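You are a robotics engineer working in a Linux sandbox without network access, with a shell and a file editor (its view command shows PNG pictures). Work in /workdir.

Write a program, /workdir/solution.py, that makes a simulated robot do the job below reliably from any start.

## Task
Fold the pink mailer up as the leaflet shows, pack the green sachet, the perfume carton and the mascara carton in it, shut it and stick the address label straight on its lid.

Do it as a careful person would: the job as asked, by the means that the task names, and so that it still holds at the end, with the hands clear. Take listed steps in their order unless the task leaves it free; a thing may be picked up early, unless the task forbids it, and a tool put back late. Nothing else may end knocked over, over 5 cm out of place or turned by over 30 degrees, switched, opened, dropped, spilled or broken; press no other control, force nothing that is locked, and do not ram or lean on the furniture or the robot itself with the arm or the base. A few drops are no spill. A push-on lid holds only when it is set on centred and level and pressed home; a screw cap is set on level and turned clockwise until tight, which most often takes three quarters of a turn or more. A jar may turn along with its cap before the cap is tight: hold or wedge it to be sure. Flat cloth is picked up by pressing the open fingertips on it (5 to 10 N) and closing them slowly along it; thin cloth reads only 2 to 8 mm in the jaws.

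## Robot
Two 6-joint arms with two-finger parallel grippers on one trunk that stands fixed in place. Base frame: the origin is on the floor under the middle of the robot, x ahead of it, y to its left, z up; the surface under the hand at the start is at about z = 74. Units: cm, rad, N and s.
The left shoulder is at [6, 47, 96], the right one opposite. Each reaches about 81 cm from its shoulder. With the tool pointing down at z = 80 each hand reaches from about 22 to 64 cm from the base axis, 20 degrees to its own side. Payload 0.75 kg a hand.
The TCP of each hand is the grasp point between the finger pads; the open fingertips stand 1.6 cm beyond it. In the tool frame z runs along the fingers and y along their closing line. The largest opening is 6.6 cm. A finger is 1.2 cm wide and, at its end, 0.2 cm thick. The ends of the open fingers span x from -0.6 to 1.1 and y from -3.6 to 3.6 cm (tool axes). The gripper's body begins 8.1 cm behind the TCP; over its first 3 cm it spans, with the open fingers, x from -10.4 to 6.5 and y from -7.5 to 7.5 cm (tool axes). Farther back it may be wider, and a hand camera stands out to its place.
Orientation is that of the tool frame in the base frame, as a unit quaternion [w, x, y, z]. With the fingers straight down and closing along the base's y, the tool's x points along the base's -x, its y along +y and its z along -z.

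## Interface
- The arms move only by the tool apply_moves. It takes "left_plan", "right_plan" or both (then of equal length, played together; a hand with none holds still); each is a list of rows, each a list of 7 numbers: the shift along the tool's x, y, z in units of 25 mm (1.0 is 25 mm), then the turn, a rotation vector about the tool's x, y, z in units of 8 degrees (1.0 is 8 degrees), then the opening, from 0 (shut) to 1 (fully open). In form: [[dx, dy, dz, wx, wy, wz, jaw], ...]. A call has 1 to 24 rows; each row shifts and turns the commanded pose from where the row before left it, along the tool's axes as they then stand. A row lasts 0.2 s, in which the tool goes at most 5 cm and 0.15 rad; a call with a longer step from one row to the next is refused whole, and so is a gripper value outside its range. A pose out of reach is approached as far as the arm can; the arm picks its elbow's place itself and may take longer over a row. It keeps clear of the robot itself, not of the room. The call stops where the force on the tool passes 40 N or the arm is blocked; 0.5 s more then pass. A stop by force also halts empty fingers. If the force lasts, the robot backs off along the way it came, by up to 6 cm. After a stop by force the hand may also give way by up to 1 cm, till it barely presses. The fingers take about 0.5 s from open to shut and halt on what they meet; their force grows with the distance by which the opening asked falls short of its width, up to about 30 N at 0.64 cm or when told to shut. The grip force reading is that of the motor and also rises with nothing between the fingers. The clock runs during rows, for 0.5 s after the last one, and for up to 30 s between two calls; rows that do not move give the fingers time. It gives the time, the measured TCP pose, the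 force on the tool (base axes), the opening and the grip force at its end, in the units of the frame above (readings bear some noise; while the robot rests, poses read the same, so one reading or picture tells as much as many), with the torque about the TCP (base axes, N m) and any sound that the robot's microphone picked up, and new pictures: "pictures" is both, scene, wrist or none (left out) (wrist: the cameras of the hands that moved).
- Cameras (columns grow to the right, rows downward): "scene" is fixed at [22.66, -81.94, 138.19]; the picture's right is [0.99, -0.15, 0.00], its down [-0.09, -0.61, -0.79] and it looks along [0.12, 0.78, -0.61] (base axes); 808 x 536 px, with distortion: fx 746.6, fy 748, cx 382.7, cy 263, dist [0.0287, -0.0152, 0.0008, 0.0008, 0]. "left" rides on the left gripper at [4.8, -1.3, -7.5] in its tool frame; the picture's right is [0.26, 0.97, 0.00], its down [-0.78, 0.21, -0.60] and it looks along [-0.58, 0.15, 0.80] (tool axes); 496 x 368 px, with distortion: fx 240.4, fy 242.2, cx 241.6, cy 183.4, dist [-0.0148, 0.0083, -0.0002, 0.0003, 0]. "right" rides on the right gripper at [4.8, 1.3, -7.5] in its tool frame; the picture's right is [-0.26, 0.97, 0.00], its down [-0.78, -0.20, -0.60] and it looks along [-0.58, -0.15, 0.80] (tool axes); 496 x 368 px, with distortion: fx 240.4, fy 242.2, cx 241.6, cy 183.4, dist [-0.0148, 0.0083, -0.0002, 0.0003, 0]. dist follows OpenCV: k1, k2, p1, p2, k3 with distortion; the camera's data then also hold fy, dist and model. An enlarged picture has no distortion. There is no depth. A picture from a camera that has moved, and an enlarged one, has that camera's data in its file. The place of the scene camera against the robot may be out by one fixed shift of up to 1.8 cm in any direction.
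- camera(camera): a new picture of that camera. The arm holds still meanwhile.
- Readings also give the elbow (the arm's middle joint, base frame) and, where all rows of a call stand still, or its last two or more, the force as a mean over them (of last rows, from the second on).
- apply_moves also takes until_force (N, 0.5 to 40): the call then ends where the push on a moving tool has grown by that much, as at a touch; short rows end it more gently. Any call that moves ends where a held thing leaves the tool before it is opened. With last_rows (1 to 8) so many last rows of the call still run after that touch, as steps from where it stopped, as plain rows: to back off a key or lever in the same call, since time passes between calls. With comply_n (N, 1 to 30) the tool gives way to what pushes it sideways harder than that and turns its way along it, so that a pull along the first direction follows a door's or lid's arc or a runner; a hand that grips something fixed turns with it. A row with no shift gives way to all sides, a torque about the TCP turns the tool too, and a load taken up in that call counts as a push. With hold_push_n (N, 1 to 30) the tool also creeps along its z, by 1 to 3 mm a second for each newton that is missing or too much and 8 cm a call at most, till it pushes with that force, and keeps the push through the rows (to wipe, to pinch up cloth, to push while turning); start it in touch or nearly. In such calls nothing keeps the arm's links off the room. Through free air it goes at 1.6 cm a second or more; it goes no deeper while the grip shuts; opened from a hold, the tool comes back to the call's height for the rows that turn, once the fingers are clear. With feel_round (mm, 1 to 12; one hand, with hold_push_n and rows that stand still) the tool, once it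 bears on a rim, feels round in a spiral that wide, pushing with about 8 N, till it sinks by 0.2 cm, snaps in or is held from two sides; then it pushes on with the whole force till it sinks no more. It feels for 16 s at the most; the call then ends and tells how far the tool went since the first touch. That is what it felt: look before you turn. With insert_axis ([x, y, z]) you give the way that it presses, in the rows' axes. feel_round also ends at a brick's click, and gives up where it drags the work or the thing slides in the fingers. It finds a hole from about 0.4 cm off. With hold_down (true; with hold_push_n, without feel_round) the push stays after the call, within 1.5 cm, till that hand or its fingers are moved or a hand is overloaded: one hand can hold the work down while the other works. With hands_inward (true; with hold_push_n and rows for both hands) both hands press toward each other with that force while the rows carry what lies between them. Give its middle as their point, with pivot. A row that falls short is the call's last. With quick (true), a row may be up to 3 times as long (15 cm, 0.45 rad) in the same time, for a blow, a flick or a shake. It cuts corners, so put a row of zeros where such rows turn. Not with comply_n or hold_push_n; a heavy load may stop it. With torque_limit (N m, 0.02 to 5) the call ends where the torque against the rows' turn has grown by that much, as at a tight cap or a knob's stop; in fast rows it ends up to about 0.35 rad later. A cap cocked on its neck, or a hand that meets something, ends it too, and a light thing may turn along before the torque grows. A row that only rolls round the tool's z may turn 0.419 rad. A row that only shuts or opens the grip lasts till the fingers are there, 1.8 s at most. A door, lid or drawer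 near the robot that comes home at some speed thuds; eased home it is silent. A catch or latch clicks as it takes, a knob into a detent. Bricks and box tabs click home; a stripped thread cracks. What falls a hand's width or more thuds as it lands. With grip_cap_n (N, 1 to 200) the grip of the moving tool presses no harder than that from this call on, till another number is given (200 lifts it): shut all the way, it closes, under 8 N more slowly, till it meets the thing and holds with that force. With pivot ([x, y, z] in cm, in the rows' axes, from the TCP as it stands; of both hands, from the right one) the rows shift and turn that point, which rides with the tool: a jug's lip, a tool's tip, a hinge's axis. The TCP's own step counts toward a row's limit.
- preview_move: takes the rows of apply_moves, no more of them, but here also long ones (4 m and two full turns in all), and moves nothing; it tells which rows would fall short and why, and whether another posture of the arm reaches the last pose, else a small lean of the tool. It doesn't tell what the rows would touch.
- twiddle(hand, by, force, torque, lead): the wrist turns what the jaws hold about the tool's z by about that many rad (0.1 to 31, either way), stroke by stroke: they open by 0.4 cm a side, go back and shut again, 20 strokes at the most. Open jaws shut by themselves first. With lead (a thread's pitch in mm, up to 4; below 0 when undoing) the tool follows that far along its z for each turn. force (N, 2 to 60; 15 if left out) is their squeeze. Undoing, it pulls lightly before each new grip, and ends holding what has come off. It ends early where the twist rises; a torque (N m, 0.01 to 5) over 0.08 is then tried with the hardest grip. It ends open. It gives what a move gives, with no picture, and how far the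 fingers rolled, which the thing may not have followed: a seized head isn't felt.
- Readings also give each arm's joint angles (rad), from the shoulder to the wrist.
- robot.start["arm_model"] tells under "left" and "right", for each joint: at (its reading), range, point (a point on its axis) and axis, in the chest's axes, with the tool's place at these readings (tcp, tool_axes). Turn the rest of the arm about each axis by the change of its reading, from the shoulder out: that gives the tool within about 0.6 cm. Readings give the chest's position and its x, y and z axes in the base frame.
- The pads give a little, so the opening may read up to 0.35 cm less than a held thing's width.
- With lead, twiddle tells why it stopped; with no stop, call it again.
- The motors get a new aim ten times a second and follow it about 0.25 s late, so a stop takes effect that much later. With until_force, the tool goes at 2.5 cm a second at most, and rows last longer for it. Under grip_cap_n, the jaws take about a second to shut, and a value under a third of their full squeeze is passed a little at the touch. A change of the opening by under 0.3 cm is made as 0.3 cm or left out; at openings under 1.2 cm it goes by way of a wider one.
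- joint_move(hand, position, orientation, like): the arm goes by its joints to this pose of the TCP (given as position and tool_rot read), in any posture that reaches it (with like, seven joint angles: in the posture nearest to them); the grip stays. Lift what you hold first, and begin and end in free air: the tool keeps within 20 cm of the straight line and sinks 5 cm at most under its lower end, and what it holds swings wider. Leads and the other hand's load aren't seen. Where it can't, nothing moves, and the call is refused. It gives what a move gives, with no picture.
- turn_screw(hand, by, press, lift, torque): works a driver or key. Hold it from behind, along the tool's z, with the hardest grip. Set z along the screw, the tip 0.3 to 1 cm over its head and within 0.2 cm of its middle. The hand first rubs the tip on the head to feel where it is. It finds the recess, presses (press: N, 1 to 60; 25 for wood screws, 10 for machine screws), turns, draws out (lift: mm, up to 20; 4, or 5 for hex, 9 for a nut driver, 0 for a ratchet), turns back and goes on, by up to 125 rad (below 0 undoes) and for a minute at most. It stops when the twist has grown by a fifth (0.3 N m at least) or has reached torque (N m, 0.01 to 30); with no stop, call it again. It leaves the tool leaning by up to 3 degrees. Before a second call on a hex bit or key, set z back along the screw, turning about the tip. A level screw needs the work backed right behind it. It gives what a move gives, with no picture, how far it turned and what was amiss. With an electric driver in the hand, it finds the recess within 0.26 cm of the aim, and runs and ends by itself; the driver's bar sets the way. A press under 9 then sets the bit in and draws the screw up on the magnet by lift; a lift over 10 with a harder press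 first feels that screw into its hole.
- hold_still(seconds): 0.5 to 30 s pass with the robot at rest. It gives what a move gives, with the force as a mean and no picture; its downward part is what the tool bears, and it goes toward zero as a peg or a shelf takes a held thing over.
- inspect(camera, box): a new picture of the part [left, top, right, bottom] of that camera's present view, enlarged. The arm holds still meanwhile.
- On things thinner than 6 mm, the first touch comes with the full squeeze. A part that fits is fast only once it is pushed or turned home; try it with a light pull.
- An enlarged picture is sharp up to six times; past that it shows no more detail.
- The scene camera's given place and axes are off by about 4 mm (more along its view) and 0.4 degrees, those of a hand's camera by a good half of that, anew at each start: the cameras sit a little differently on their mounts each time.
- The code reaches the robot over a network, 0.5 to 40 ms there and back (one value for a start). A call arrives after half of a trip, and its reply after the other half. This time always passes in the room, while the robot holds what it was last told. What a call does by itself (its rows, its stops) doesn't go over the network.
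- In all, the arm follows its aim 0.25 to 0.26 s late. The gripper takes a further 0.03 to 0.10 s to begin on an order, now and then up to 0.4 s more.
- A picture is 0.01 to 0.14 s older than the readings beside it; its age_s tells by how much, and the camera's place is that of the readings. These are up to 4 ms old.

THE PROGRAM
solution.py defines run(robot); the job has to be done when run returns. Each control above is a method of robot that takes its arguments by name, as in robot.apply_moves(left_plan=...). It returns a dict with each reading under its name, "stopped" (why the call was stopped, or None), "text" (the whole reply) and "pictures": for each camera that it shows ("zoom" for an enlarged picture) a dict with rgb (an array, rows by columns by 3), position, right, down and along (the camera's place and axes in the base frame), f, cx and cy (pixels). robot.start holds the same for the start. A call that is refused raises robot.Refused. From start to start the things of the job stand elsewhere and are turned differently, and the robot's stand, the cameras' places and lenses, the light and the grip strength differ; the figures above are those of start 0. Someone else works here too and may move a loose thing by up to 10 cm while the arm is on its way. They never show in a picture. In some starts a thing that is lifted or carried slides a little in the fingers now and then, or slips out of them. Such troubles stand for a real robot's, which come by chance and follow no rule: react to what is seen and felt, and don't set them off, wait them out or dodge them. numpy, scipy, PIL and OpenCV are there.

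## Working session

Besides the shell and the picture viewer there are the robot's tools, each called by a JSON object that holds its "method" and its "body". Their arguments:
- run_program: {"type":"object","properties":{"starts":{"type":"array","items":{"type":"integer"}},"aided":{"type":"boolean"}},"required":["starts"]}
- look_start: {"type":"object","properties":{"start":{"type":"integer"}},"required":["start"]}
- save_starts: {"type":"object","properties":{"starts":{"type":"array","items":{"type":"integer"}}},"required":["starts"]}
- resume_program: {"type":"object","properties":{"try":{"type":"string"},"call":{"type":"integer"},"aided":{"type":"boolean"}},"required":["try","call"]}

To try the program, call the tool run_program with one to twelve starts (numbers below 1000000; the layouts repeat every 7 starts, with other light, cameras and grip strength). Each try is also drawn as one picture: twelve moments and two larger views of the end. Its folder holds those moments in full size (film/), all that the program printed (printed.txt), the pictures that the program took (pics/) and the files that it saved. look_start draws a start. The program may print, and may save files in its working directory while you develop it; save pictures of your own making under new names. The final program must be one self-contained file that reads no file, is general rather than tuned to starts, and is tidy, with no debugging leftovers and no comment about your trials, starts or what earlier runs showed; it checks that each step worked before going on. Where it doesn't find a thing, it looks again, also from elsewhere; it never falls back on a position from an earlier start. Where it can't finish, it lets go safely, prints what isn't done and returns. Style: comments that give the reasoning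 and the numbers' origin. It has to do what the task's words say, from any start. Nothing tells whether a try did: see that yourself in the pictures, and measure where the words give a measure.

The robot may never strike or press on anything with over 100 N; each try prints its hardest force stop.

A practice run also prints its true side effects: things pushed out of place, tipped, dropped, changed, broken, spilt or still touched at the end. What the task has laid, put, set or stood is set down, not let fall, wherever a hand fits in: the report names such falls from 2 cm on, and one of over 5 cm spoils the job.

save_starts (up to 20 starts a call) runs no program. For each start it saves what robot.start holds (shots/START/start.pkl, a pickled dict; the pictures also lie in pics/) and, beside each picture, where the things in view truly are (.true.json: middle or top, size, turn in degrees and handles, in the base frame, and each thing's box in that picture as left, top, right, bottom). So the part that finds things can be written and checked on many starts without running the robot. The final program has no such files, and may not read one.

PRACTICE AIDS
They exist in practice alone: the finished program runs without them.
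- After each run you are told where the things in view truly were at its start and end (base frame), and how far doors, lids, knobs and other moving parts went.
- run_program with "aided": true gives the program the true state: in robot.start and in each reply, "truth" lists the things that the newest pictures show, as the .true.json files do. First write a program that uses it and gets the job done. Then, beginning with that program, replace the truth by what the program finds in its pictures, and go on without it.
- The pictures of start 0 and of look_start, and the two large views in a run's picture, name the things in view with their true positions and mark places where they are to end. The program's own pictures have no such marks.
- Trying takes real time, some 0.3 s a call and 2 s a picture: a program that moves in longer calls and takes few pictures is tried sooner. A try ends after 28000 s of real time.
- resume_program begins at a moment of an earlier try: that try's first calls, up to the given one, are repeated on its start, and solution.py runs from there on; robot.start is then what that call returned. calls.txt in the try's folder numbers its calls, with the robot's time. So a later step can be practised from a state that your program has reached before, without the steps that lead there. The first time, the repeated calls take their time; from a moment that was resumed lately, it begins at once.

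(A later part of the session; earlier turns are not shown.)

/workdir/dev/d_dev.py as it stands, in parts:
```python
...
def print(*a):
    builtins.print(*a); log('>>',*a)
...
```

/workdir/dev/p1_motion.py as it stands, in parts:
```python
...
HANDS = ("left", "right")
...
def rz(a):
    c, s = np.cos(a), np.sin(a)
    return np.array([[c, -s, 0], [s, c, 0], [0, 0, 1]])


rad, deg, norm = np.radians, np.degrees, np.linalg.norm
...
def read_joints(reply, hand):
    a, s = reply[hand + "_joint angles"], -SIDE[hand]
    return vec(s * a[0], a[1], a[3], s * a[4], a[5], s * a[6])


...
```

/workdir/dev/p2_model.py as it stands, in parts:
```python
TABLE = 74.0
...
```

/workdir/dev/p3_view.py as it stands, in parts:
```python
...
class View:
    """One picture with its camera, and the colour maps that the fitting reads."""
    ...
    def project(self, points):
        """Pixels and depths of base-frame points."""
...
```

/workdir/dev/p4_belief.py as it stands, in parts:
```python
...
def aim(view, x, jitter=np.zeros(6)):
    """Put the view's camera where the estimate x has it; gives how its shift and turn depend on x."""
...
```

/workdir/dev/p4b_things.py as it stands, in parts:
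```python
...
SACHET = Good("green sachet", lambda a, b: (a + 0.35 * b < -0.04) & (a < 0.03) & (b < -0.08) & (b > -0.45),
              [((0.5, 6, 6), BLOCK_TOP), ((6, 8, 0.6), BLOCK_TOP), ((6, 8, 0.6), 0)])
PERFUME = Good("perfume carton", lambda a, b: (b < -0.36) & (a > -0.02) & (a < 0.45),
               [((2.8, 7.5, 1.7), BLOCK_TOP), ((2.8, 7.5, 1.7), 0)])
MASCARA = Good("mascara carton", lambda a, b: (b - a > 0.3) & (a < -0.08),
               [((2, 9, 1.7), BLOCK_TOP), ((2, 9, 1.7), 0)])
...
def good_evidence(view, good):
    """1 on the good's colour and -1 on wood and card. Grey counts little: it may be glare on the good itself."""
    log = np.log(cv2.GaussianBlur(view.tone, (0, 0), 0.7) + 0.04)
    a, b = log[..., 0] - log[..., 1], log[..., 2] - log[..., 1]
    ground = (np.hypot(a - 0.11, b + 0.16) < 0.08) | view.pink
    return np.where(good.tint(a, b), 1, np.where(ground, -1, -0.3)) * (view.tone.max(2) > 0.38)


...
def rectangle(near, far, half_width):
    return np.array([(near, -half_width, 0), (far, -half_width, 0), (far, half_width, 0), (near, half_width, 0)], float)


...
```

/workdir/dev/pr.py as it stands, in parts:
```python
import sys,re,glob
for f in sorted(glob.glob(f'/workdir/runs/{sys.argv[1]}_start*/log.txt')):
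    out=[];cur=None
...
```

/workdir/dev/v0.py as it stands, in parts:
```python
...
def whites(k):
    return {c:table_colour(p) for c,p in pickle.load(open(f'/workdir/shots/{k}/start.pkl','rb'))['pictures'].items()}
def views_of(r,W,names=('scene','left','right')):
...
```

```bash
cd /workdir/dev; cat mont.py; cat v0.py | head -40; ls ../runs/065_start115 | head -20; cat > pk.py <<'EOF'
# pk.py run/start cam calls... -> montage m.png
import sys,pickle,numpy as np,cv2
d='/workdir/runs/'+sys.argv[1]; cam=sys.argv[2]
ims=[]
for c in sys.argv[3:]:
    r=pickle.load(open(f'{d}/pic{int(c):03d}.pkl','rb')); im=np.ascontiguousarray(r['pictures'][cam]['rgb'][...,::-1])
    cv2.putText(im,c,(5,20),0,.7,(0,0,255),2); ims.append(im)
n=3 if cam!='scene' else 2
while len(ims)%n: ims.append(ims[0]*0)
cv2.imwrite('m.png',np.vstack([np.hstack(ims[i:i+n]) for i in range(0,len(ims),n)]))
EOF
python pk.py 065_start115 right 152 153 154 155 156 157 158 159 160
```

```text
import sys,cv2,numpy as np,glob
# usage: mont.py cols width files...
cols=int(sys.argv[1]); W=int(sys.argv[2]); ims=[]
for f in sys.argv[3:]:
    i=cv2.imread(f); h=int(i.shape[0]*W/i.shape[1]); i=cv2.resize(i,(W,h),interpolation=cv2.INTER_AREA)
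    cv2.putText(i,f.split('/')[-1][:-4],(3,12),0,0.4,(0,255,255),1); ims.append(i)
rows=[]
for k in range(0,len(ims),cols):
    r=ims[k:k+cols]; H=max(i.shape[0] for i in r)
    r=[np.pad(i,((0,H-i.shape[0]),(0,0),(0,0))) for i in r]; r+= [np.zeros((H,W,3),np.uint8)]*(cols-len(r)); rows.append(np.hstack(r))
cv2.imwrite('/workdir/dev/m.png',np.vstack(rows))
import sys,glob,json,pickle,time
exec(open('/workdir/dev/p1_motion.py').read()); exec(open('/workdir/dev/p2_model.py').read())
np.set_printoptions(precision=2, suppress=True, linewidth=170)
def loadpic(f):
    d=json.load(open(f.replace('.png','.json'))); d={k:np.array(v) if isinstance(v,list) else v for k,v in d.items()}
    d['rgb']=cv2.imread(f)[:,:,::-1].copy(); return d
exec(open('/workdir/dev/p3_view.py').read()); exec(open('/workdir/dev/p4_belief.py').read()); exec(open('/workdir/dev/p4b_things.py').read())
TN={'front wall':'front','back wall':'back','lid':'lid','tuck flap':'flap'}
for h in HANDS: TN.update({h+' outer wall':h+' outer',h+' wall top':h+' top',h+' inner wall':h+' inner',h+' front ear':h+' front ear',h+' back ear':h+' back ear',h+' lid wing':h+' wing'})
def truth_state(T,st=None):
    st=np.zeros(22) if st is None else st.copy()
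    D={t['name']:t for t in T}
    for n,t in D.items():
        if n[12:] in TN: st[5+INDEX[TN[n[12:]]]]=rad(t['now'])
        elif 'now' in t: print('unknown',n)
    if 'pink mailer' in D:
        m=D['pink mailer']; st[:4]=*m['centre'][:2],rad(m['yaw']+90),0
        A=[np.zeros(2)];B=[m['centre'][:2]]
        R,t=placed(np.r_[0,0,0,0,0,0,st[6:]])
        for n,x in D.items():
            if n[12:] in TN:
                i=INDEX[TN[n[12:]]]
                if 'ear' in n or 'wing' in n: continue
                A.append((R[i]@HINGE[i]+t[i])[:2]);B.append(x['pivot'][:2])
        if len(A)>4 and m['tilt']<1:
            A=np.array(A)@[1,1j];B=np.array(B)@[1,1j]
            y=np.angle(((B-B.mean())*np.conj(A-A.mean())).sum()); c=B.mean()-np.exp(1j*y)*A.mean(); st[:3]=c.real,c.imag,y
    return st
def draw(view,state,z=2,off=True):
    im=cv2.resize(view.rgb[:,:,::-1],None,fx=z,fy=z,interpolation=cv2.INTER_CUBIC)
    R,t=placed(state); k,P,px,n,g=rims_seen(view,state,R,t)
    if len(k)==0: return im
    o,occ=find_edges(view,px,n,np.full(len(k),3.0))
    for p,oo,c in zip(px,o,occ):
        cv2.circle(im,tuple(np.round(((p+.5)*z-.5)*8).astype(int)),10,(255,128,0) if c else (0,0,255) if np.isnan(oo) else (0,255,0),-1,cv2.LINE_AA,3)
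    return im
def pnp(view,state,pos=1.5,ang=0.07):
    """free camera; returns residual info"""
    e0,A0=view.eye.copy(),view.axes.copy(); R,t=placed(state)
    # coarse: rotate camera to maximise silhouette agreement
calls.txt
film
film.png
hist3.pkl
log.txt
pic001.pkl
pic002.pkl
pic004.pkl
pic006.pkl
pic008.pkl
pic009.pkl
pic014.pkl
pic015.pkl
pic016.pkl
pic021.pkl
pic022.pkl
pic024.pkl
pic036.pkl
pic037.pkl
pic045.pkl
```

View /workdir/dev/m.png

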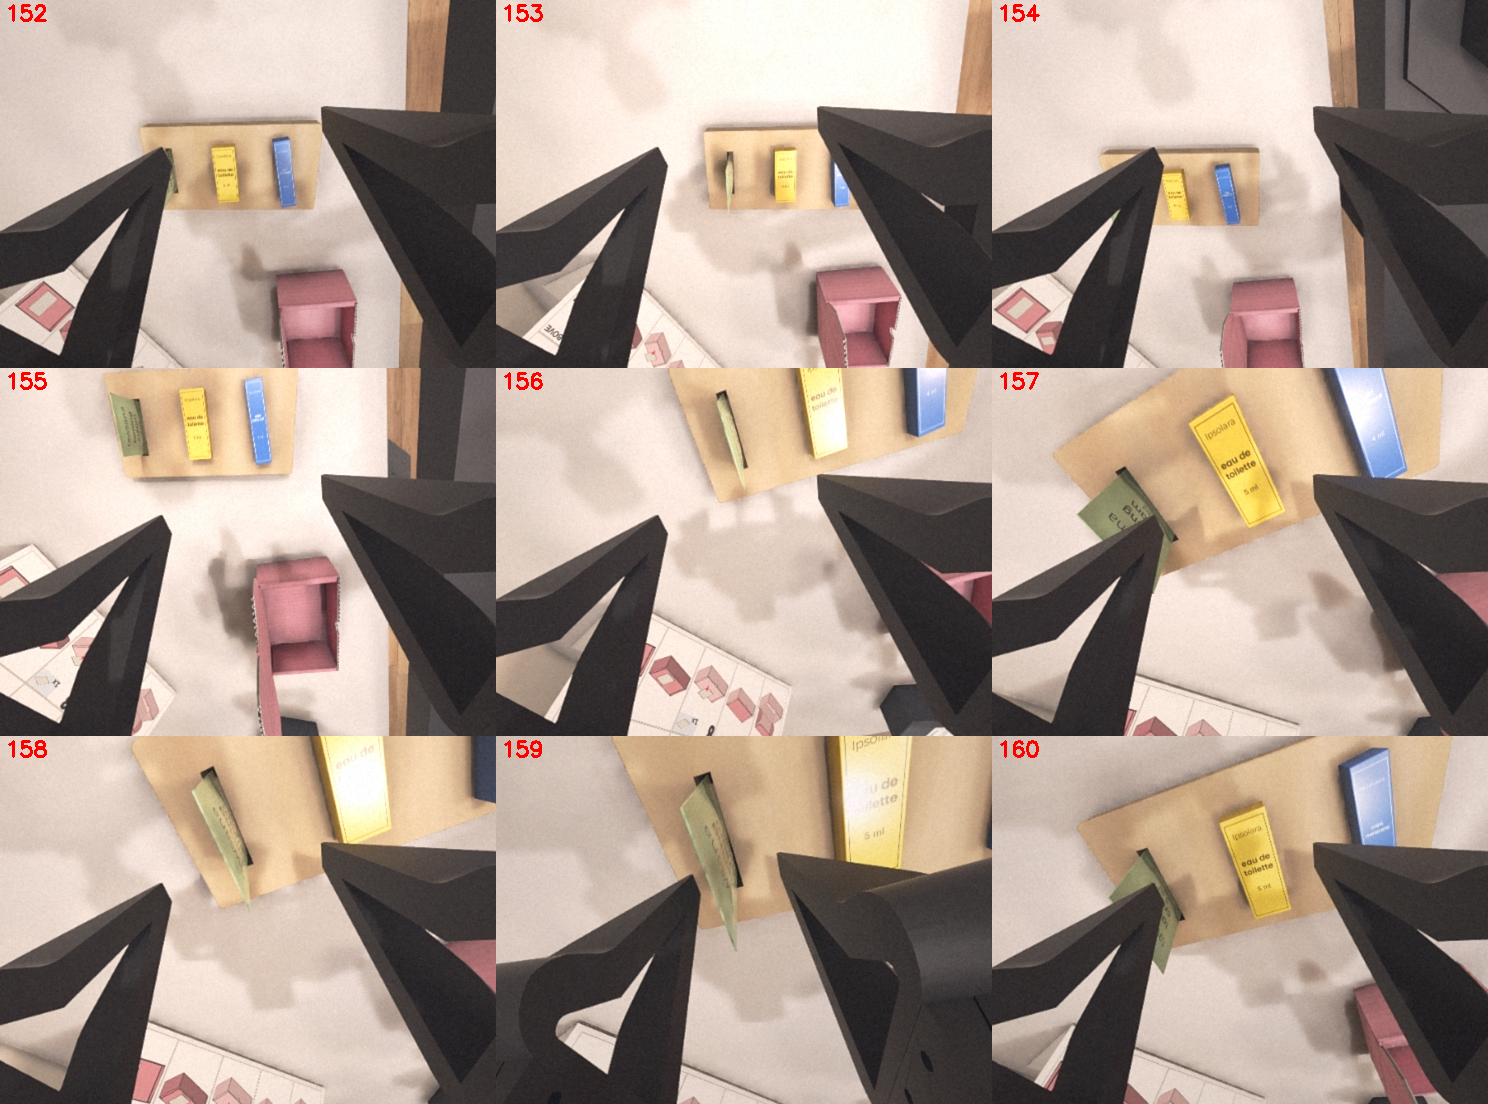

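```bash
cd /workdir/dev; cat > g1.py <<'EOF'
exec(open('/workdir/dev/v0.py').read())
def load(run,c):
    r=pickle.load(open(f'/workdir/runs/{run}/pic{c:03d}.pkl','rb'))
    V={n:View(p,r['white'][n],*((n,read_joints(r,n)) if n in HANDS else ())) for n,p in r['pictures'].items()}
    for v in V.values(): aim(v,r['x'])
    return r,V
def picks(runs,where='pick_up'):
    for run in runs:
        for f in sorted(glob.glob(f'/workdir/runs/{run}/pic*.pkl')):
            r=pickle.load(open(f,'rb'))
            if where in r['where']: yield run,int(f[-7:-4])
EOF
cat > _t.py <<'EOF'
exec(open('/workdir/dev/g1.py').read())
for s in range(110,117):
    r=pickle.load(open(f'/workdir/runs/065_start{s}/pic001.pkl','rb')); print(s,r['white'])
r,V=load('065_start115',159)
v=V['right']
log=np.log(cv2.GaussianBlur(v.tone,(0,0),0.7)+.04); a,b=log[...,0]-log[...,1],log[...,2]-log[...,1]
for name,(x,y) in dict(sachet=(222,110),s2=(205,70),s3=(228,170),wood=(280,60),wood2=(160,60),perf=(370,110),perf2=(365,50),perf3=(380,15),table=(300,300),shadow=(250,240)).items(): print(name,v.rgb[y,x],a[y,x].round(3),b[y,x].round(3))
ims=[]
for c in (153,156,159):
    r,V=load('065_start115',c); v=V['right']
    e=good_evidence(v,SACHET); im=np.ascontiguousarray(v.rgb[...,::-1]); im[e>0]=(255,0,255); ims.append(im)
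cv2.imwrite('m.png',np.hstack(ims))
EOF
python _t.py
```

```text
110 {'scene': array([204.52, 195.44, 179.96], dtype=float32), 'right': array([204.28, 207.36, 203.08], dtype=float32), 'left': array([205.48, 206.68, 201.96], dtype=float32)}
111 {'scene': array([211.96, 205.12, 189.04], dtype=float32), 'right': array([216.68, 213.04, 198.78], dtype=float32), 'left': array([223.08, 212.56, 197.56], dtype=float32)}
112 {'scene': array([198.72, 179.68, 161.88], dtype=float32), 'right': array([217.88, 202.56, 182.78], dtype=float32), 'left': array([224.84, 218.6 , 204.16], dtype=float32)}
113 {'scene': array([190.56, 176.48, 148.5 ], dtype=float32), 'right': array([188.12, 178.08, 160.36], dtype=float32), 'left': array([237.34, 220.86, 197.68], dtype=float32)}
114 {'scene': array([193.36, 173.04, 151.84], dtype=float32), 'right': array([203.36, 184.18, 164.04], dtype=float32), 'left': array([196.44, 173.84, 153.4 ], dtype=float32)}
115 {'scene': array([226.48, 214.08, 205.48], dtype=float32), 'right': array([227.16, 212.08, 204.28], dtype=float32), 'left': array([245.56, 239.  , 230.44], dtype=float32)}
116 {'scene': array([192.4 , 184.08, 173.36], dtype=float32), 'right': array([209.88, 195.84, 183.16], dtype=float32), 'left': array([188.56, 175.96, 157.  ], dtype=float32)}
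sachet [184 163 121] 0.059 -0.237
s2 [182 167 123] 0.014 -0.257
s3 [161 151 115] -0.015 -0.225
wood [217 186 151] 0.078 -0.174
wood2 [181 148 114] 0.133 -0.201
perf [250 225 150] 0.027 -0.348
perf2 [248 240 237] -0.036 0.023
perf3 [251 234 180] 0.004 -0.223
table [210 197 186] 0.003 -0.012
shadow [207 188 174] 0.028 -0.034
```

View /workdir/dev/m.png

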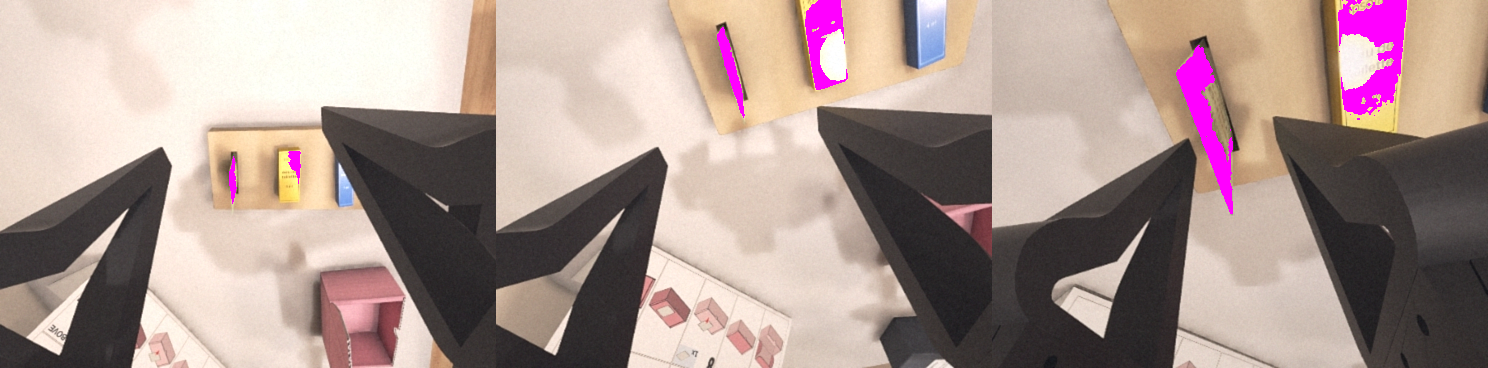

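```bash
cd /workdir/dev; cat > _t.py <<'EOF'
exec(open('/workdir/dev/g1.py').read())
runs=[f'065_start{s}' for s in (110,112,113,114,115,116)]
D={}
for run,c in picks(runs):
    if run.endswith('115') and c>165: continue
    r,V=load(run,c); T={t['name']:t for t in r['truth']}
    off=r['x'][:2]-r['true'][:2]
    for cam in('right','scene'):
        v=V[cam]; log=np.log(cv2.GaussianBlur(v.tone,(0,0),0.7)+.04); F=np.dstack([log[...,0]-log[...,1],log[...,2]-log[...,1],v.tone[...,1],v.rgb.max(2)])
        masks={}
        for g in (SACHET,PERFUME,MASCARA):
            t=T.get(g.name)
            if not t or t['centre'][1]>-22 or t['centre'][2]>79: continue
            size,level=g.shapes[0]; box=np.array(list(product((-.5,.5),(-.5,.5),(0,1))))*size
            P=box@rz(rad(t['yaw']+90)).T+(*(t['centre'][:2]+off),TABLE+level); px,d=v.project(P)
            m=np.zeros(v.rgb.shape[:2],np.uint8); cv2.fillConvexPoly(m,cv2.convexHull(np.round(px).astype(np.int32)),1); masks[g.name]=m
            k=max(3,int(.7*v.focal[0]/d.mean())|1)
            m=cv2.erode(m,np.ones((k,k),np.uint8))&(v.tone.max(2)>.38)
            D.setdefault((g.name,cam),[]).append(F[m>0][::3])
        t=T.get('sample block')
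        if t:
            P=rectangle(-10.5,10.5,5)@rz(rad(t['yaw']+90)).T+(*(t['centre'][:2]+off),TABLE+2.4); px,d=v.project(P)
            if d.min()>2:
                m=np.zeros(v.rgb.shape[:2],np.uint8); cv2.fillConvexPoly(m,cv2.convexHull(np.round(px).astype(np.int32)),1)
                if len(masks)==3:
                    for mm in masks.values(): m&=1-cv2.dilate(mm,np.ones((25,25),np.uint8))
                    m&=(v.tone.max(2)>.38)
                    D.setdefault(('wood',cam),[]).append(F[m>0][::15])
col={'green sachet':(0,160,0),'perfume carton':(0,200,255),'mascara carton':(255,0,0),'wood':(40,60,140)}
rows=[]
for cam in('right','scene'):
    row=[]
    for (i,j,lo,hi) in((0,1,(-.4,-1.2),(.4,.6)),(0,2,(-.4,0),(.4,1.5)),(1,2,(-1.2,0),(.6,1.5))):
        im=np.full((420,480,3),255,np.uint8); f=lambda p:(int((p[0]-lo[0])/(hi[0]-lo[0])*480),int(420-(p[1]-lo[1])/(hi[1]-lo[1])*420))
        for g in np.arange(-1.2,1.6,.2): cv2.line(im,f((g,-5)),f((g,5)),(220,)*3 if abs(g)>.01 else (0,0,0)); cv2.line(im,f((-5,g)),f((5,g)),(220,)*3 if abs(g)>.01 else (0,0,0))
        for n in('wood','perfume carton','mascara carton','green sachet'):
            X=np.concatenate(D[n,cam]); X=X[np.random.permutation(len(X))[:5000]]
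            for p in X: cv2.circle(im,f((p[i],p[j])),0,col[n],-1)
        row.append(im)
    rows.append(np.hstack(row))
cv2.imwrite('m.png',np.vstack(rows))
EOF
python _t.py
```

```text
(no output)
```

View /workdir/dev/m.png

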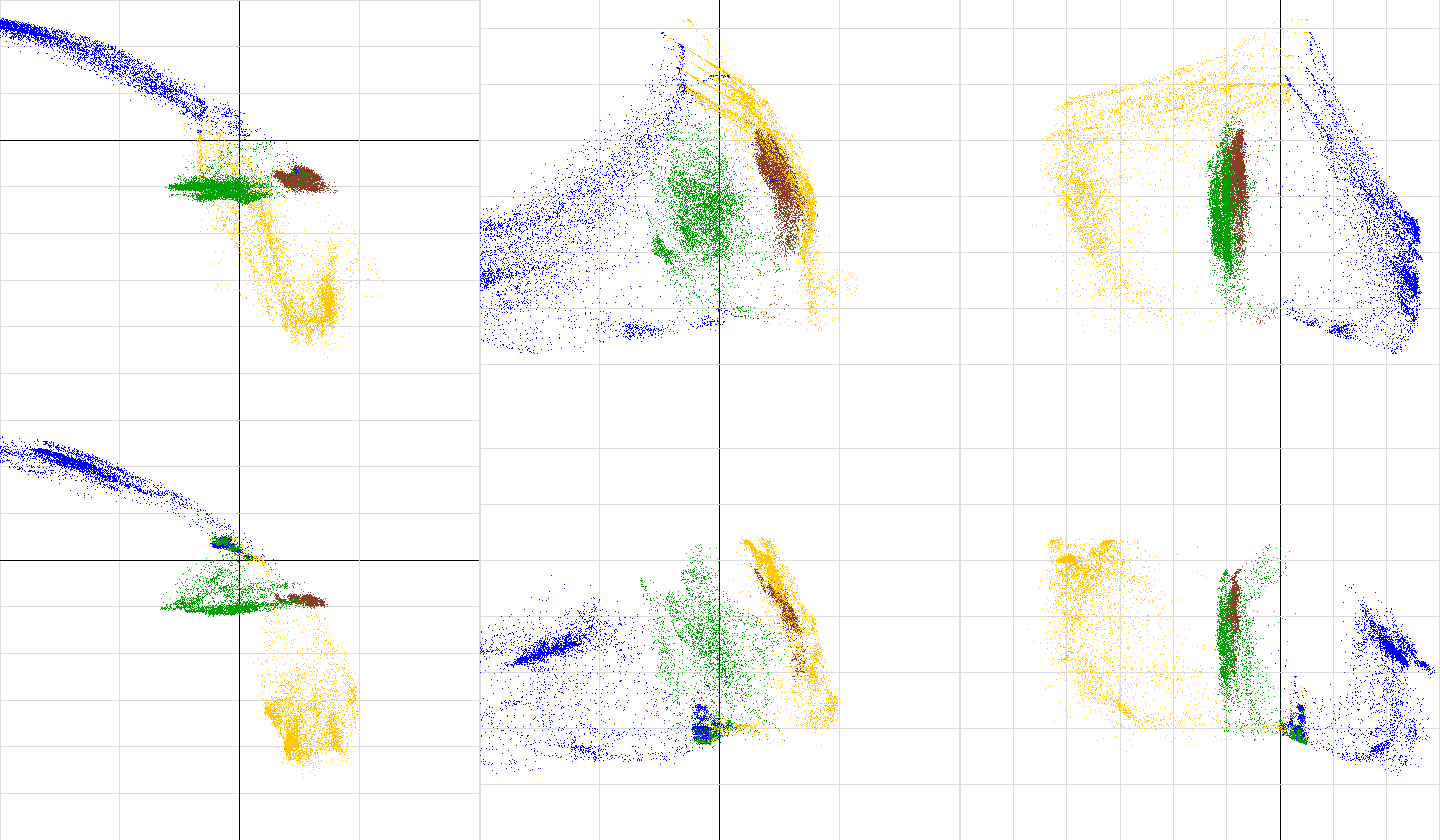

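```bash
cd /workdir; for s in 114 116; do awk '/done: lock the left/{f=1} /done: pack the mascara/{f=0} f' runs/065_start$s/log.txt | grep -v "mark\|park<" | cut -c1-200 | sed 's/<pack_good//;s/<pack / /'; done
```

```text
>> done: lock the left side wall 151 430
152 433 search<pick_up r 3.8 40.0 21.9 F -5 1 -2 w6.6/0; Lid=-0 | 35.6 -1.9 -3.5
153 434 pick_up r 12.3 31.6 16.2 F -6 3 -0 w6.6/0;  | 35.7 -1.9 -3.2
154 436 pick_up r 12.3 31.2 9.4 F 0 0 2 w6.6/0;  | 35.7 -1.9 -3.1
155 439 pick_up r 5.9 30.2 9.6 F 7 -2 -1 w6.6/0;  | 35.7 -1.9 -3.0
156 440 pick_up r 12.2 31.3 9.5 F -6 1 -0 w6.6/0;  | 35.7 -1.9 -3.1
157 443 pick_up r 12.3 31.3 6.7 F -0 -0 2 w3.5/0;  | 35.7 -1.9 -3.1
158 447 pick_up r 12.3 31.3 6.7 F 1 0 4 w0.3/15;  | 35.7 -1.9 -3.1 <green s 12.4 -31.6 4.4 y-92.0 t3>
159 448 pick_up r 12.4 31.3 14.9 F 0 -0 -2 w0.3/14;  | 35.7 -1.9 -3.2 <green s 12.5 -31.6 12.6 y-94.0 t3>
160 452 lay_sachet r -0.6 13.6 15.5 F -3 4 0 w0.3/14;  | 35.7 -2.0 -3.0 <green s -0.6 -13.1 13.2 y-5.0 t14>
   LOOK 0.4s pose err 0.3 0.2 0.3 |  | unseen []
161 455 lay_sachet r -0.3 -3.0 5.9 F -2 4 3 w0.3/14; F=89 | 35.7 -1.9 -3.1 <green s -0.2 4.3 4.0 y-5.0 t36>
162 459 lay_sachet r -0.5 0.3 1.3 F 5 -7 -3 w5.4/0;  | 35.7 -1.9 -3.0 <green s -0.3 3.1 0.6 y-6.0 t90>
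163 464 is_packed r 0.1 6.2 13.4 F -4 7 3 w6.5/0;  | 35.8 0.1 -2.0 z74.3 t1 <green s -0.2 3.0 0.7 y-5.0 t90>
   LOOK 0.4s pose err 0.3 0.2 0.4 |  | unseen []
>> done: pack the green sachet 164 466
165 468 search<pick_up r 3.1 42.3 21.7 F -6 1 -2 w6.5/0;  | 35.8 0.1 -2.3
166 470 pick_up r 4.5 34.1 12.0 F -5 3 -1 w6.5/0;  | 35.8 0.1 -2.2
167 472 pick_up r 4.3 34.1 5.1 F 1 -1 2 w6.5/0;  | 35.8 0.1 -2.2
168 473 pick_up r 4.4 34.0 2.7 F 2 0 2 w6.0/0;  | 35.8 0.1 -2.3
169 477 pick_up r 4.4 34.1 2.6 F -0 -0 3 w2.7/13;  | 35.8 0.1 -2.2
170 479 pick_up r 4.4 33.9 15.0 F -0 -0 -4 w2.7/13;  | 35.8 0.1 -2.2 <perfume 4.3 -34.1 15.7 y-88.0 t0>
171 482 lay_flat r -1.1 18.4 10.4 F -2 5 0 w2.7/13;  | 35.8 0.1 -2.2 <perfume -1.1 -18.5 11.0 y-3.0 t1>
   LOOK 0.3s pose err 0.3 0.2 0.3 |  | unseen []
172 486 lay_flat r 0.5 3.3 0.6 F -1 1 7 w2.7/13; B=89 | 35.9 0.2 -2.1 <perfume 0.5 -3.5 1.2 y-3.0 t1>
173 488 lay_flat r 0.6 3.3 11.5 F -1 0 -4 w3.7/0;  | 35.9 0.2 -2.0
174 492 is_packed r 0.1 6.1 13.3 F -4 8 3 w6.6/0;  | 36.1 2.6 -1.0 z74.2 t1 <green s -0.2 2.8 0.7 y-4.0 t90> <perfume 0.5 -3.7 1.2 y-2.0 t1>
   LOOK 0.4s pose err 0.3 0.3 0.3 |  | unseen []
>> done: pack the perfume carton 175 494
176 496 search<pick_up r 2.0 44.8 22.0 F -4 1 -2 w6.6/0;  | 36.1 2.6 -1.0
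177 498 pick_up r -3.9 36.9 12.1 F 1 -0 2 w6.6/0;  | 36.1 2.6 -1.0
178 499 pick_up r -4.1 36.7 5.2 F 1 -0 2 w6.6/0;  | 36.1 2.6 -1.0
179 501 pick_up r -4.2 36.7 2.7 F 2 -0 2 w5.0/0;  | 36.1 2.6 -1.0
180 505 pick_up r -4.1 36.7 2.7 F 1 -1 3 w1.9/12;  | 36.1 2.6 -1.0 <mascara -4.2 -36.9 3.2 y-81.0 t0>
181 507 pick_up r -4.1 36.7 15.0 F -1 0 -3 w1.9/12;  | 36.1 2.6 -1.0 <mascara -4.2 -36.9 15.6 y-81.0 t1>
182 510 lay_flat r -0.9 12.1 11.3 F -5 5 0 w1.9/12;  | 36.1 2.6 -0.9 <mascara -1.0 -12.1 11.8 y29.0 t0>
   LOOK 0.3s pose err 0.3 0.2 0.2 |  | unseen []
183 514 lay_flat r 0.6 -2.8 1.3 F -0 -0 7 w1.9/12;  | 36.1 2.6 -1.0 <mascara 0.5 2.7 1.7 y29.0 t1>
184 516 lay_flat r 0.7 -2.8 11.9 F 1 -0 -2 w2.9/0;  | 36.1 2.6 -1.0
185 521 is_packed r 0.0 6.2 13.3 F -5 9 4 w6.6/0;  | 36.4 4.8 0.5 <green s -0.3 2.6 0.6 y-3.0 t90> <perfume 0.3 -3.8 1.2 y-1.0 t0> <mascara 0.5 2.5 1.8 y30.0 t0>
   LOOK 0.4s pose err 0.3 0.3 0.0 | F 93/89? | unseen []
>> done: lock the left side wall 152 449
153 452 search<pick_up r 3.0 40.5 22.1 F -5 1 -2 w6.6/0;  | 36.3 -1.5 -1.7
154 454 pick_up r 12.6 30.2 16.2 F -7 3 -1 w6.6/0;  | 36.3 -1.5 -1.7
155 456 pick_up r 12.8 30.2 9.5 F 2 -1 3 w6.6/0;  | 36.3 -1.5 -1.7
156 458 pick_up r 12.6 30.2 6.8 F 1 -0 3 w3.5/0;  | 36.4 -1.6 -1.5
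157 462 pick_up r 12.5 30.3 6.5 F 2 -0 2 w0.4/14;  | 36.4 -1.6 -1.5 <green s 12.6 -30.6 4.4 y-77.0 t4>
158 464 pick_up r 12.6 30.1 14.8 F 0 1 -3 w0.4/14;  | 36.3 -1.5 -1.7 <green s 12.9 -30.4 12.8 y-77.0 t3>
159 467 lay_sachet r -0.6 13.5 15.3 F 2 -1 -1 w0.4/14;  | 36.3 -1.6 -1.5 <green s -0.3 -13.0 13.2 y-4.0 t13>
   LOOK 0.4s pose err -0.3 0.2 -0.0 |  | unseen []
160 470 lay_sachet r -0.4 -3.1 6.0 F -5 7 2 w0.4/14; B=89 | 36.4 -1.6 -1.5 <green s -0.2 4.4 4.2 y-4.0 t36>
161 474 lay_sachet r -0.5 0.3 1.3 F 5 -9 -4 w5.5/0;  | 36.4 -1.6 -1.6 <green s -0.1 3.1 0.6 y-4.0 t90>
162 479 is_packed r -0.1 6.1 13.4 F -4 9 3 w6.6/0;  | 36.5 0.7 0.0 z74.3 t1 <green s -0.1 2.9 0.7 y-3.0 t90>
   LOOK 0.5s pose err -0.4 0.2 0.0 |  | unseen []
>> done: pack the green sachet 163 481
164 483 search<pick_up r 2.2 43.0 22.1 F -6 1 -2 w6.6/0;  | 36.5 0.8 -0.7
165 485 pick_up r 5.0 34.6 12.1 F -5 2 1 w6.6/0;  | 36.5 0.7 -0.6
166 487 pick_up r 5.1 34.8 5.3 F 1 -1 3 w6.6/0;  | 36.5 0.8 -0.7
167 489 pick_up r 5.0 34.7 2.9 F 1 -0 3 w5.8/0;  | 36.5 0.8 -0.7
168 492 pick_up r 4.8 34.9 2.7 F -0 -0 2 w2.7/12;  | 36.5 0.8 -0.7
169 494 pick_up r 4.9 34.7 15.0 F 0 -0 -4 w2.7/13;  | 36.5 0.7 -0.6 <perfume 4.8 -35.0 15.5 y-73.0 t1>
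170 497 lay_flat r -1.1 18.1 10.7 F -4 4 1 w2.7/12;  | 36.5 0.7 -0.6 <perfume -1.0 -18.1 11.3 y-1.0 t0>
   LOOK 0.4s pose err -0.3 0.2 0.0 |  | unseen []
171 501 lay_flat r 0.4 3.2 0.8 F -2 3 6 w2.7/12;  | 36.5 0.7 -0.6 <perfume 0.6 -3.3 1.2 y0.0 t1>
172 503 lay_flat r 0.5 3.0 11.5 F -0 0 -4 w3.7/0;  | 36.5 0.7 -0.5
173 507 is_packed r -0.0 6.0 13.4 F -4 8 4 w6.6/0;  | 36.7 3.1 1.0 z74.2 t1 <green s -0.3 2.7 0.7 y-2.0 t90> <perfume 0.5 -3.5 1.2 y0.0 t1>
   LOOK 0.4s pose err -0.4 0.2 -0.3 |  | unseen []
>> done: pack the perfume carton 174 508
175 511 search<pick_up r 1.1 45.3 21.9 F -1 -1 -4 w6.6/0;  | 36.7 3.1 0.8
176 513 pick_up r -3.2 39.0 12.0 F 1 -0 3 w6.6/0;  | 36.7 3.1 0.9
177 514 pick_up r -3.2 39.1 5.3 F 1 -1 3 w6.6/0;  | 36.7 3.1 0.9
178 516 pick_up r -2.9 40.0 5.3 F 0 -0 -1 w6.6/0;  | 36.7 3.1 0.9
179 517 pick_up r -3.4 39.3 5.2 F -3 2 1 w6.6/0;  | 36.7 3.1 0.9
180 518 pick_up r -2.8 39.9 5.2 F 3 -2 -2 w6.6/0;  | 36.7 3.1 0.9
181 519 pick_up r -3.3 39.1 5.2 F -3 3 1 w6.6/0;  | 36.7 3.1 0.9
182 521 pick_up r -2.9 39.9 5.2 F 1 -2 0 w6.6/0;  | 36.7 3.1 0.9
183 522 pick_up r -3.2 39.2 5.2 F -1 1 2 w6.6/0;  | 36.7 3.1 0.9
184 524 pick_up r -3.0 39.3 2.9 F 1 -0 3 w5.0/0;  | 36.7 3.1 0.9
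185 527 pick_up r -3.1 39.4 2.7 F -1 -0 3 w1.9/13;  | 36.7 3.1 0.9
186 529 pick_up r -3.1 39.4 15.1 F -0 1 -5 w1.9/12;  | 36.7 3.1 0.9 <mascara -3.5 -39.2 15.6 y-67.0 t1>
187 533 lay_flat r -1.0 12.0 11.3 F -3 6 1 w1.9/13;  | 36.7 3.1 0.9 <mascara -1.3 -12.1 11.8 y31.0 t1>
   LOOK 0.4s pose err -0.4 0.2 -0.3 |  | unseen []
188 536 lay_flat r 0.4 -2.8 1.3 F -5 10 9 w1.9/13;  | 36.7 3.1 0.9 <mascara 0.2 2.7 1.7 y31.0 t1>
189 538 lay_flat r 0.3 -2.9 11.8 F -0 0 -3 w2.9/0;  | 36.7 3.1 0.9
190 543 is_packed r -0.2 6.0 13.6 F -5 10 2 w6.6/0;  | 36.8 5.3 2.2 <green s -0.1 2.6 0.6 y0.0 t90> <perfume 0.5 -3.7 1.2 y1.0 t0> <mascara 0.2 2.4 1.8 y32.0 t0>
   LOOK 0.4s pose err -0.4 0.2 -0.2 |  | unseen []
```

```bash
cd /workdir; awk '/done: lock the right/{f=1} /done: lock the left/{f=0} f' runs/065_start110/log.txt | grep -v "mark" | cut -c1-200 | sed 's/<fold_side//'; grep -h "lock_side\|heard" runs/065_start11[2346]/log.txt | cut -c1-150 | sed 's/<fold_side//'
```

```text
>> done: lock the right side wall 132 366
133 373 park<withdraw l -0.1 14.5 0.1 F -2 9 14 w0.0/19; r -0.9 2.3 0.1 F 4 -8 11 w0.0/17; F=88 | 36.3 0.8 1.6
134 378 park<withdraw l -2.1 22.8 16.7 F 0 1 -4 w6.1/0; r -2.1 22.0 16.7 F 1 -0 -4 w5.5/0;  | 36.0 -0.4 1.1
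135 380 park<withdraw l -2.1 23.2 17.1 F 1 -0 -4 w6.6/0; r -2.2 23.1 17.3 F -1 -1 -3 w6.6/0;  | 36.0 -0.4 1.1
   LOOK 0.4s pose err -0.2 -0.0 -0.1 | B 88/84? | unseen []
136 384 lift_edge<crease_side l -0.0 20.7 4.6 F 1 -2 2 w6.6/0; r -1.0 2.8 3.0 F -0 -1 3 w0.0/19; B=88 | 36.0 -0.4 1.2
   LOOK 0.3s pose err -0.2 -0.0 -0.0 |  | unseen []
137 387 pry<lift_edge l -0.4 20.5 0.0 F 1 1 6 w6.6/0; r -1.3 3.1 0.2 F -3 4 20 w0.0/19;  | 36.0 -0.4 1.0
138 388 pry<lift_edge l -0.4 19.3 0.1 F -6 16 9 w6.6/0; r -1.2 2.9 0.1 F -0 9 19 w0.0/19;  | 36.0 -0.1 0.9
139 390 pry<lift_edge l -0.0 18.8 2.4 F 2 12 1 w6.6/0; r -1.2 2.9 0.1 F -2 13 20 w0.0/19; Lt=10 Li=12 | 36.2 -0.2 0.2
140 392 pry<lift_edge l -0.5 16.1 6.0 F 5 -3 -2 w6.6/0; r -1.2 2.9 0.2 F 1 6 20 w0.0/19; Lo=12 Lt=12 Li=32 | 36.2 -0.2 0.2
141 394 pry<lift_edge l -0.4 12.4 7.1 F -5 8 1 w6.6/0; r -1.2 2.9 0.1 F -0 4 19 w0.0/19; Lo=40 Lt=8 Li=24 | 36.2 -0.2 -0.0
142 395 pry<lift_edge l -0.3 11.8 7.2 F -3 7 1 w6.6/0; Lo=45 Lt=6 Li=21 | 36.2 -0.2 -0.0
143 398 lift_edge<crease_side l -0.1 19.3 8.9 F -1 -0 -4 w6.6/0; r -1.3 3.0 2.6 F 1 0 -4 w0.0/19; Lt=1 Li=15 | 36.1 0.0 -0.1
   LOOK 0.8s pose err -0.0 -0.3 0.9 | Lo 1/45? Lt 17/1 Li 18/15 | unseen ['Lt', 'Li']
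144 403 lift_side l -0.2 17.6 4.1 F -1 -2 -4 w0.2/25; r -1.1 2.4 0.2 F 0 -1 13 w0.0/19; Lo=14 Lt=12 Li=37 | 36.1 -0.0 0.2
145 405 lift_side l -0.5 14.5 9.1 F 6 -9 -8 w0.2/25; Lo=54 Lt=1 Li=15 | 35.9 0.2 1.0 z74.5 t2
  !! ['stopped in row 6 (right hand): the force on the tool passed its limit at 40 N (the readings are from after the stop); the commanded pose is now the measured one']
146 407 lift_side l -1.0 17.3 7.1 F -3 2 -1 w5.3/1; Lo=24 Li=18 | 35.8 0.2 2.1
>> trouble with the left side wall: stopped in row 6 (right hand): the force on the tool passed its limit at 40 N (the readings are from after the stop); the commanded pose is now the measured one
147 409 back_off<withdraw l -0.9 20.3 12.1 F 4 -2 -3 w6.6/0; r -1.5 4.0 5.8 F 4 -5 -4 w2.0/0;  | 35.7 -0.4 2.0
148 414 park<withdraw l -2.0 22.8 17.4 F 0 0 -3 w6.6/0; r -2.2 23.0 17.3 F 2 -3 -2 w6.6/0; Lo=22 | 35.7 -0.4 1.9
   LOOK 0.9s pose err -0.2 -0.0 0.0 |  | unseen ['Lt', 'Li']
149 419 lift_edge<crease_side l 0.1 18.4 11.7 F 0 -2 2 w6.6/0; r -1.1 2.7 3.2 F 1 0 2 w0.0/17;  | 35.7 -0.4 1.9
   LOOK 0.7s pose err -0.2 0.0 0.1 |  | unseen ['Lt', 'Li']
150 424 lift_side l 0.1 16.6 7.0 F -3 1 1 w0.2/25; r -1.4 3.0 0.1 F -1 1 17 w0.0/17; Lo=31 Lt=6 Li=32 | 35.7 -0.4 2.1
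151 427 lift_side l 0.1 14.2 9.4 F 7 -8 -8 w0.2/25; Lt=-1 Li=14 | 35.7 -0.9 2.3
152 429 lift_side l -0.1 16.9 7.5 F 4 -3 -2 w5.3/0; Lo=26 Li=20 | 35.6 -0.3 2.7
   LOOK 0.8s pose err -0.0 0.0 0.6 |  | unseen ['Lt', 'Li']
153 433 lift_side l -3.8 13.7 4.0 F -0 -1 -0 w0.2/25; Lo=42 Lt=-2 Li=8 | 35.6 -0.4 2.6
154 437 lift_side l -3.5 15.5 0.8 F -4 7 5 w0.2/25; Lo=5 Lt=94 Li=10 | 35.7 -0.4 2.5
156 445 lift_side l -3.5 13.3 5.1 F -2 7 -1 w0.2/25; Lo=49 Lt=50 | 35.7 -0.4 2.5
157 448 lift_side l -3.7 14.3 12.2 F -1 1 -4 w5.2/0; Lid=-1 Lt=54 Li=17 | 35.7 0.1 2.3
   LOOK 0.9s pose err -0.1 -0.5 0.8 | Lo 19/49? Lt 59/54 Li 14/17 | unseen ['Lt', 'Li']
158 452 raise_side l -0.8 15.4 1.1 F -7 10 6 w0.0/20; Lo=16 Lt=62 | 35.7 -0.4 2.4
159 454 raise_side l -0.8 9.1 4.9 F -1 5 -1 w0.0/19; Lo=88 Lt=54 Li=19 Lbe=89 | 36.3 -1.1 -0.3
161 462 raise_side l -1.0 15.4 5.6 F 2 -3 -4 w4.8/0; Lo=49 | 36.3 -1.0 -0.3
   LOOK 1.0s pose err -0.2 -0.0 -0.2 | Lt 60/54 Li 14/19 Lbe 84/90? | unseen ['Lt', 'Li']
162 466 roll_side l -0.8 7.9 5.9 F -2 7 -4 w4.8/2; Lo=90 Lt=55 Li=24 | 36.3 -1.0 -0.3
163 469 roll_side l -0.6 7.3 4.6 F -3 7 4 w4.5/0; Lt=80 Li=33 | 36.3 -1.0 -0.3
164 471 roll_side r -3.1 13.9 11.1 F 5 -5 -2 w0.0/18;  | 36.3 -1.2 -0.2
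165 474 lock_side l -0.7 8.6 3.0 F 4 -8 5 w2.6/14; Lt=88 Li=75 Lfe=91 | 36.2 -1.0 -1.2
166 475 lock_side l -0.6 9.0 3.0 F 1 -0 6 w1.6/4; Lt=69 Li=109 Lfe=90 | 36.2 -1.2 -1.4
  !! ['heard: click, click']
167 477 lock_side l -1.0 9.4 0.8 F 1 -3 17 w1.7/10; Lt=85 Li=95 | 36.0 -1.0 -1.9
168 479 lock_side l -0.8 8.8 9.0 F -0 1 -3 w4.8/0;  | 36.1 -1.9 -1.6
169 483 park<withdraw l -2.1 22.9 17.2 F 4 -4 -1 w6.6/0; r -2.2 22.9 17.4 F 1 -2 -4 w6.6/0;  | 36.1 -1.9 -1.5
   LOOK 1.1s pose err -0.2 0.0 0.3 | Li 91/94? Lfe 95/90? Lbe 81/90? | unseen ['Lt']
126 366 lock_side r -0.8 8.9 2.9 F 2 -6 4 w2.6/16; Rt=85 Ri=78 Rfe=94 Rbe=93 | 37.4 3.6 4.2
127 368 lock_side r -0.7 9.2 2.8 F 3 -3 2 w1.4/27; Rt=71 Ri=110 Rfe=90 Rbe=90 | 37.4 4.0 4.8
128 368 lock_side l -3.1 14.1 11.1 F 3 -5 -0 w0.0/24; r -0.8 9.2 2.9 F 4 -8 3 w1.4/27;  | 37.4 4.0 4.5
  !! ['heard: click, click']
129 370 lock_side r -1.4 9.8 0.6 F 5 -6 15 w1.8/8; B=84 Lfe=90 Rt=82 Ri=98 | 37.1 3.7 4.8
130 372 lock_side r -1.1 9.0 9.0 F -0 -1 -4 w4.8/0; Lid=-0 Lbe=89 Ri=97 | 37.0 4.4 5.0
157 462 lock_side l -1.0 8.7 2.8 F 2 -3 5 w2.6/13; Lt=84 Li=82 | 36.3 -0.6 -2.7
158 464 lock_side l -0.9 9.3 2.6 F -1 3 4 w1.4/27; Lt=76 Li=104 | 36.1 -0.7 -3.7
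159 465 lock_side l -1.0 9.3 2.6 F 2 -6 3 w1.4/27; r -3.1 14.1 11.2 F 3 -4 -1 w0.0/26;  | 36.1 -0.7 -3.7
  !! ['heard: click, click']
160 466 lock_side l -1.2 9.7 0.7 F 4 -8 16 w1.8/10; Lt=83 Li=98 | 36.0 -0.4 -3.7
161 469 lock_side l -1.1 9.0 9.0 F -1 -0 -3 w4.8/0; Li=96 | 35.8 -1.3 -3.1
120 347 lock_side r -0.8 9.1 3.0 F 2 -4 3 w2.2/12; Ro=91 Rt=75 Ri=94 Rbe=92 | 36.8 3.0 3.0 z74.3 t1
121 349 lock_side r -0.9 9.3 2.8 F -1 2 1 w1.5/9; Rt=71 Ri=109 Rfe=90 Rbe=90 | 36.7 3.2 3.0
122 350 lock_side l -3.2 14.1 11.1 F 1 -2 -2 w0.0/25; r -0.8 9.4 2.8 F 3 -6 4 w1.4/8;  | 36.7 3.2 3.0
  !! ['heard: click, click']
123 352 lock_side r -1.2 9.7 0.5 F 3 -5 15 w1.7/9; B=85 Rt=81 Ri=100 | 36.6 3.0 3.4
124 354 lock_side r -1.0 9.0 9.0 F -0 1 -3 w4.8/0; Ro=90 Ri=98 | 36.5 3.7 2.7
152 444 lock_side l -0.8 8.4 3.0 F 4 -7 4 w2.6/19; Lt=90 Li=72 | 36.1 -1.4 -3.4
153 446 lock_side l -0.8 8.9 2.9 F 1 -1 1 w1.4/14; Lt=70 Li=110 | 36.0 -1.6 -3.6
154 447 lock_side l -0.8 9.1 2.9 F 3 -5 6 w1.4/13; r -3.1 14.1 11.3 F 0 -1 -1 w0.0/26; Lt=72 Li=108 | 36.0 -1.4 -3.4
  !! ['heard: click, click']
155 448 lock_side l -1.2 9.5 0.7 F 4 -6 15 w1.7/10; Lt=81 Li=99 | 35.8 -1.2 -3.4
156 451 lock_side l -1.1 8.9 8.9 F 0 0 -4 w4.8/0; Li=98 Lfe=90 | 35.7 -1.8 -2.4
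114 323 lock_side r -0.7 9.0 2.6 F 3 -6 3 w2.5/12; Ro=91 Rt=81 Ri=85 Rfe=94 Rbe=92 | 37.2 3.1 2.5
115 325 lock_side r -0.7 9.3 2.7 F -0 1 2 w1.4/28; Rt=69 Ri=111 Rfe=90 Rbe=90 | 37.2 3.4 2.8
116 325 lock_side l -3.2 14.1 11.3 F 0 -1 -1 w0.0/26; r -0.7 9.3 2.8 F 5 -7 2 w1.4/27;  | 37.2 3.5 2.7
  !! ['heard: click, click']
117 327 lock_side r -1.2 9.8 0.6 F 1 -3 17 w1.8/10; B=84 Lfe=91 Rt=81 Ri=99 | 36.9 3.1 2.8
118 329 lock_side r -1.1 8.9 9.0 F -0 1 -3 w4.8/0; Ro=90 Ri=98 | 36.8 4.0 3.4
146 419 lock_side l -0.7 9.1 2.9 F -0 1 4 w2.5/10; Lo=90 Lt=83 Li=82 | 36.1 -1.0 -3.5
147 421 lock_side l -0.7 9.3 2.7 F 1 2 3 w1.4/27; Lt=76 Li=104 | 36.1 -1.4 -3.8
148 422 lock_side l -0.8 9.3 2.7 F 4 -7 4 w1.4/27; r -3.1 14.1 11.2 F 3 -2 -1 w0.0/25;  | 36.1 -1.4 -3.7
  !! ['heard: click, click']
149 424 lock_side l -1.2 9.7 0.7 F 5 -8 16 w1.7/10; Lt=82 Li=99 | 35.9 -1.1 -3.7
150 426 lock_side l -1.3 8.9 9.0 F -2 1 -4 w4.8/0; Li=98 Lfe=90 | 35.7 -1.9 -3.0
116 342 lock_side r -0.7 9.3 2.7 F -0 1 1 w2.3/1; Ro=89 Rt=74 Ri=98 Rfe=89 | 37.9 3.2 5.2
117 343 lock_side l -3.0 14.0 11.3 F 2 -3 -2 w0.0/26; r -0.9 9.4 2.5 F 4 -7 3 w2.4/5; Ro=90 Ri=96 Rfe=91 Rbe=91 | 37.8 3.0 5.8
118 344 lock_side r -0.9 9.4 2.5 F 3 -8 1 w1.5/5; Rt=76 Ri=104 Rfe=90 | 37.8 3.4 5.3
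  !! ['heard: click, click']
119 346 lock_side r -1.3 9.6 0.6 F 2 -3 18 w1.8/10; Lfe=89 Lbe=88 Rt=82 Ri=99 | 37.6 3.2 5.3
120 348 lock_side r -1.2 9.0 9.0 F -1 1 -4 w4.8/0; F=88 Ri=98 Rbe=90 | 37.6 3.8 5.0
147 439 lock_side l -0.8 9.2 2.8 F 2 -3 3 w2.5/10; Lt=80 Li=87 Lfe=92 Lbe=92 | 36.7 -0.6 -2.5
148 440 lock_side l -0.7 9.4 2.7 F 1 0 1 w1.4/12; Lt=69 Li=111 Lfe=90 Lbe=90 | 36.7 -0.9 -3.1
149 441 lock_side l -0.7 9.4 2.7 F 3 -5 5 w1.4/12; r -3.1 14.1 11.3 F 1 -2 -1 w0.0/26;  | 36.7 -1.0 -3.1
  !! ['heard: click, click']
150 442 lock_side l -1.1 9.7 0.9 F 6 -9 16 w1.7/8; F=89 Lt=83 Li=98 | 36.6 -0.8 -3.2
151 445 lock_side l -1.2 9.0 8.9 F -1 0 -4 w4.8/0; Li=97 | 36.4 -1.6 -1.6
```

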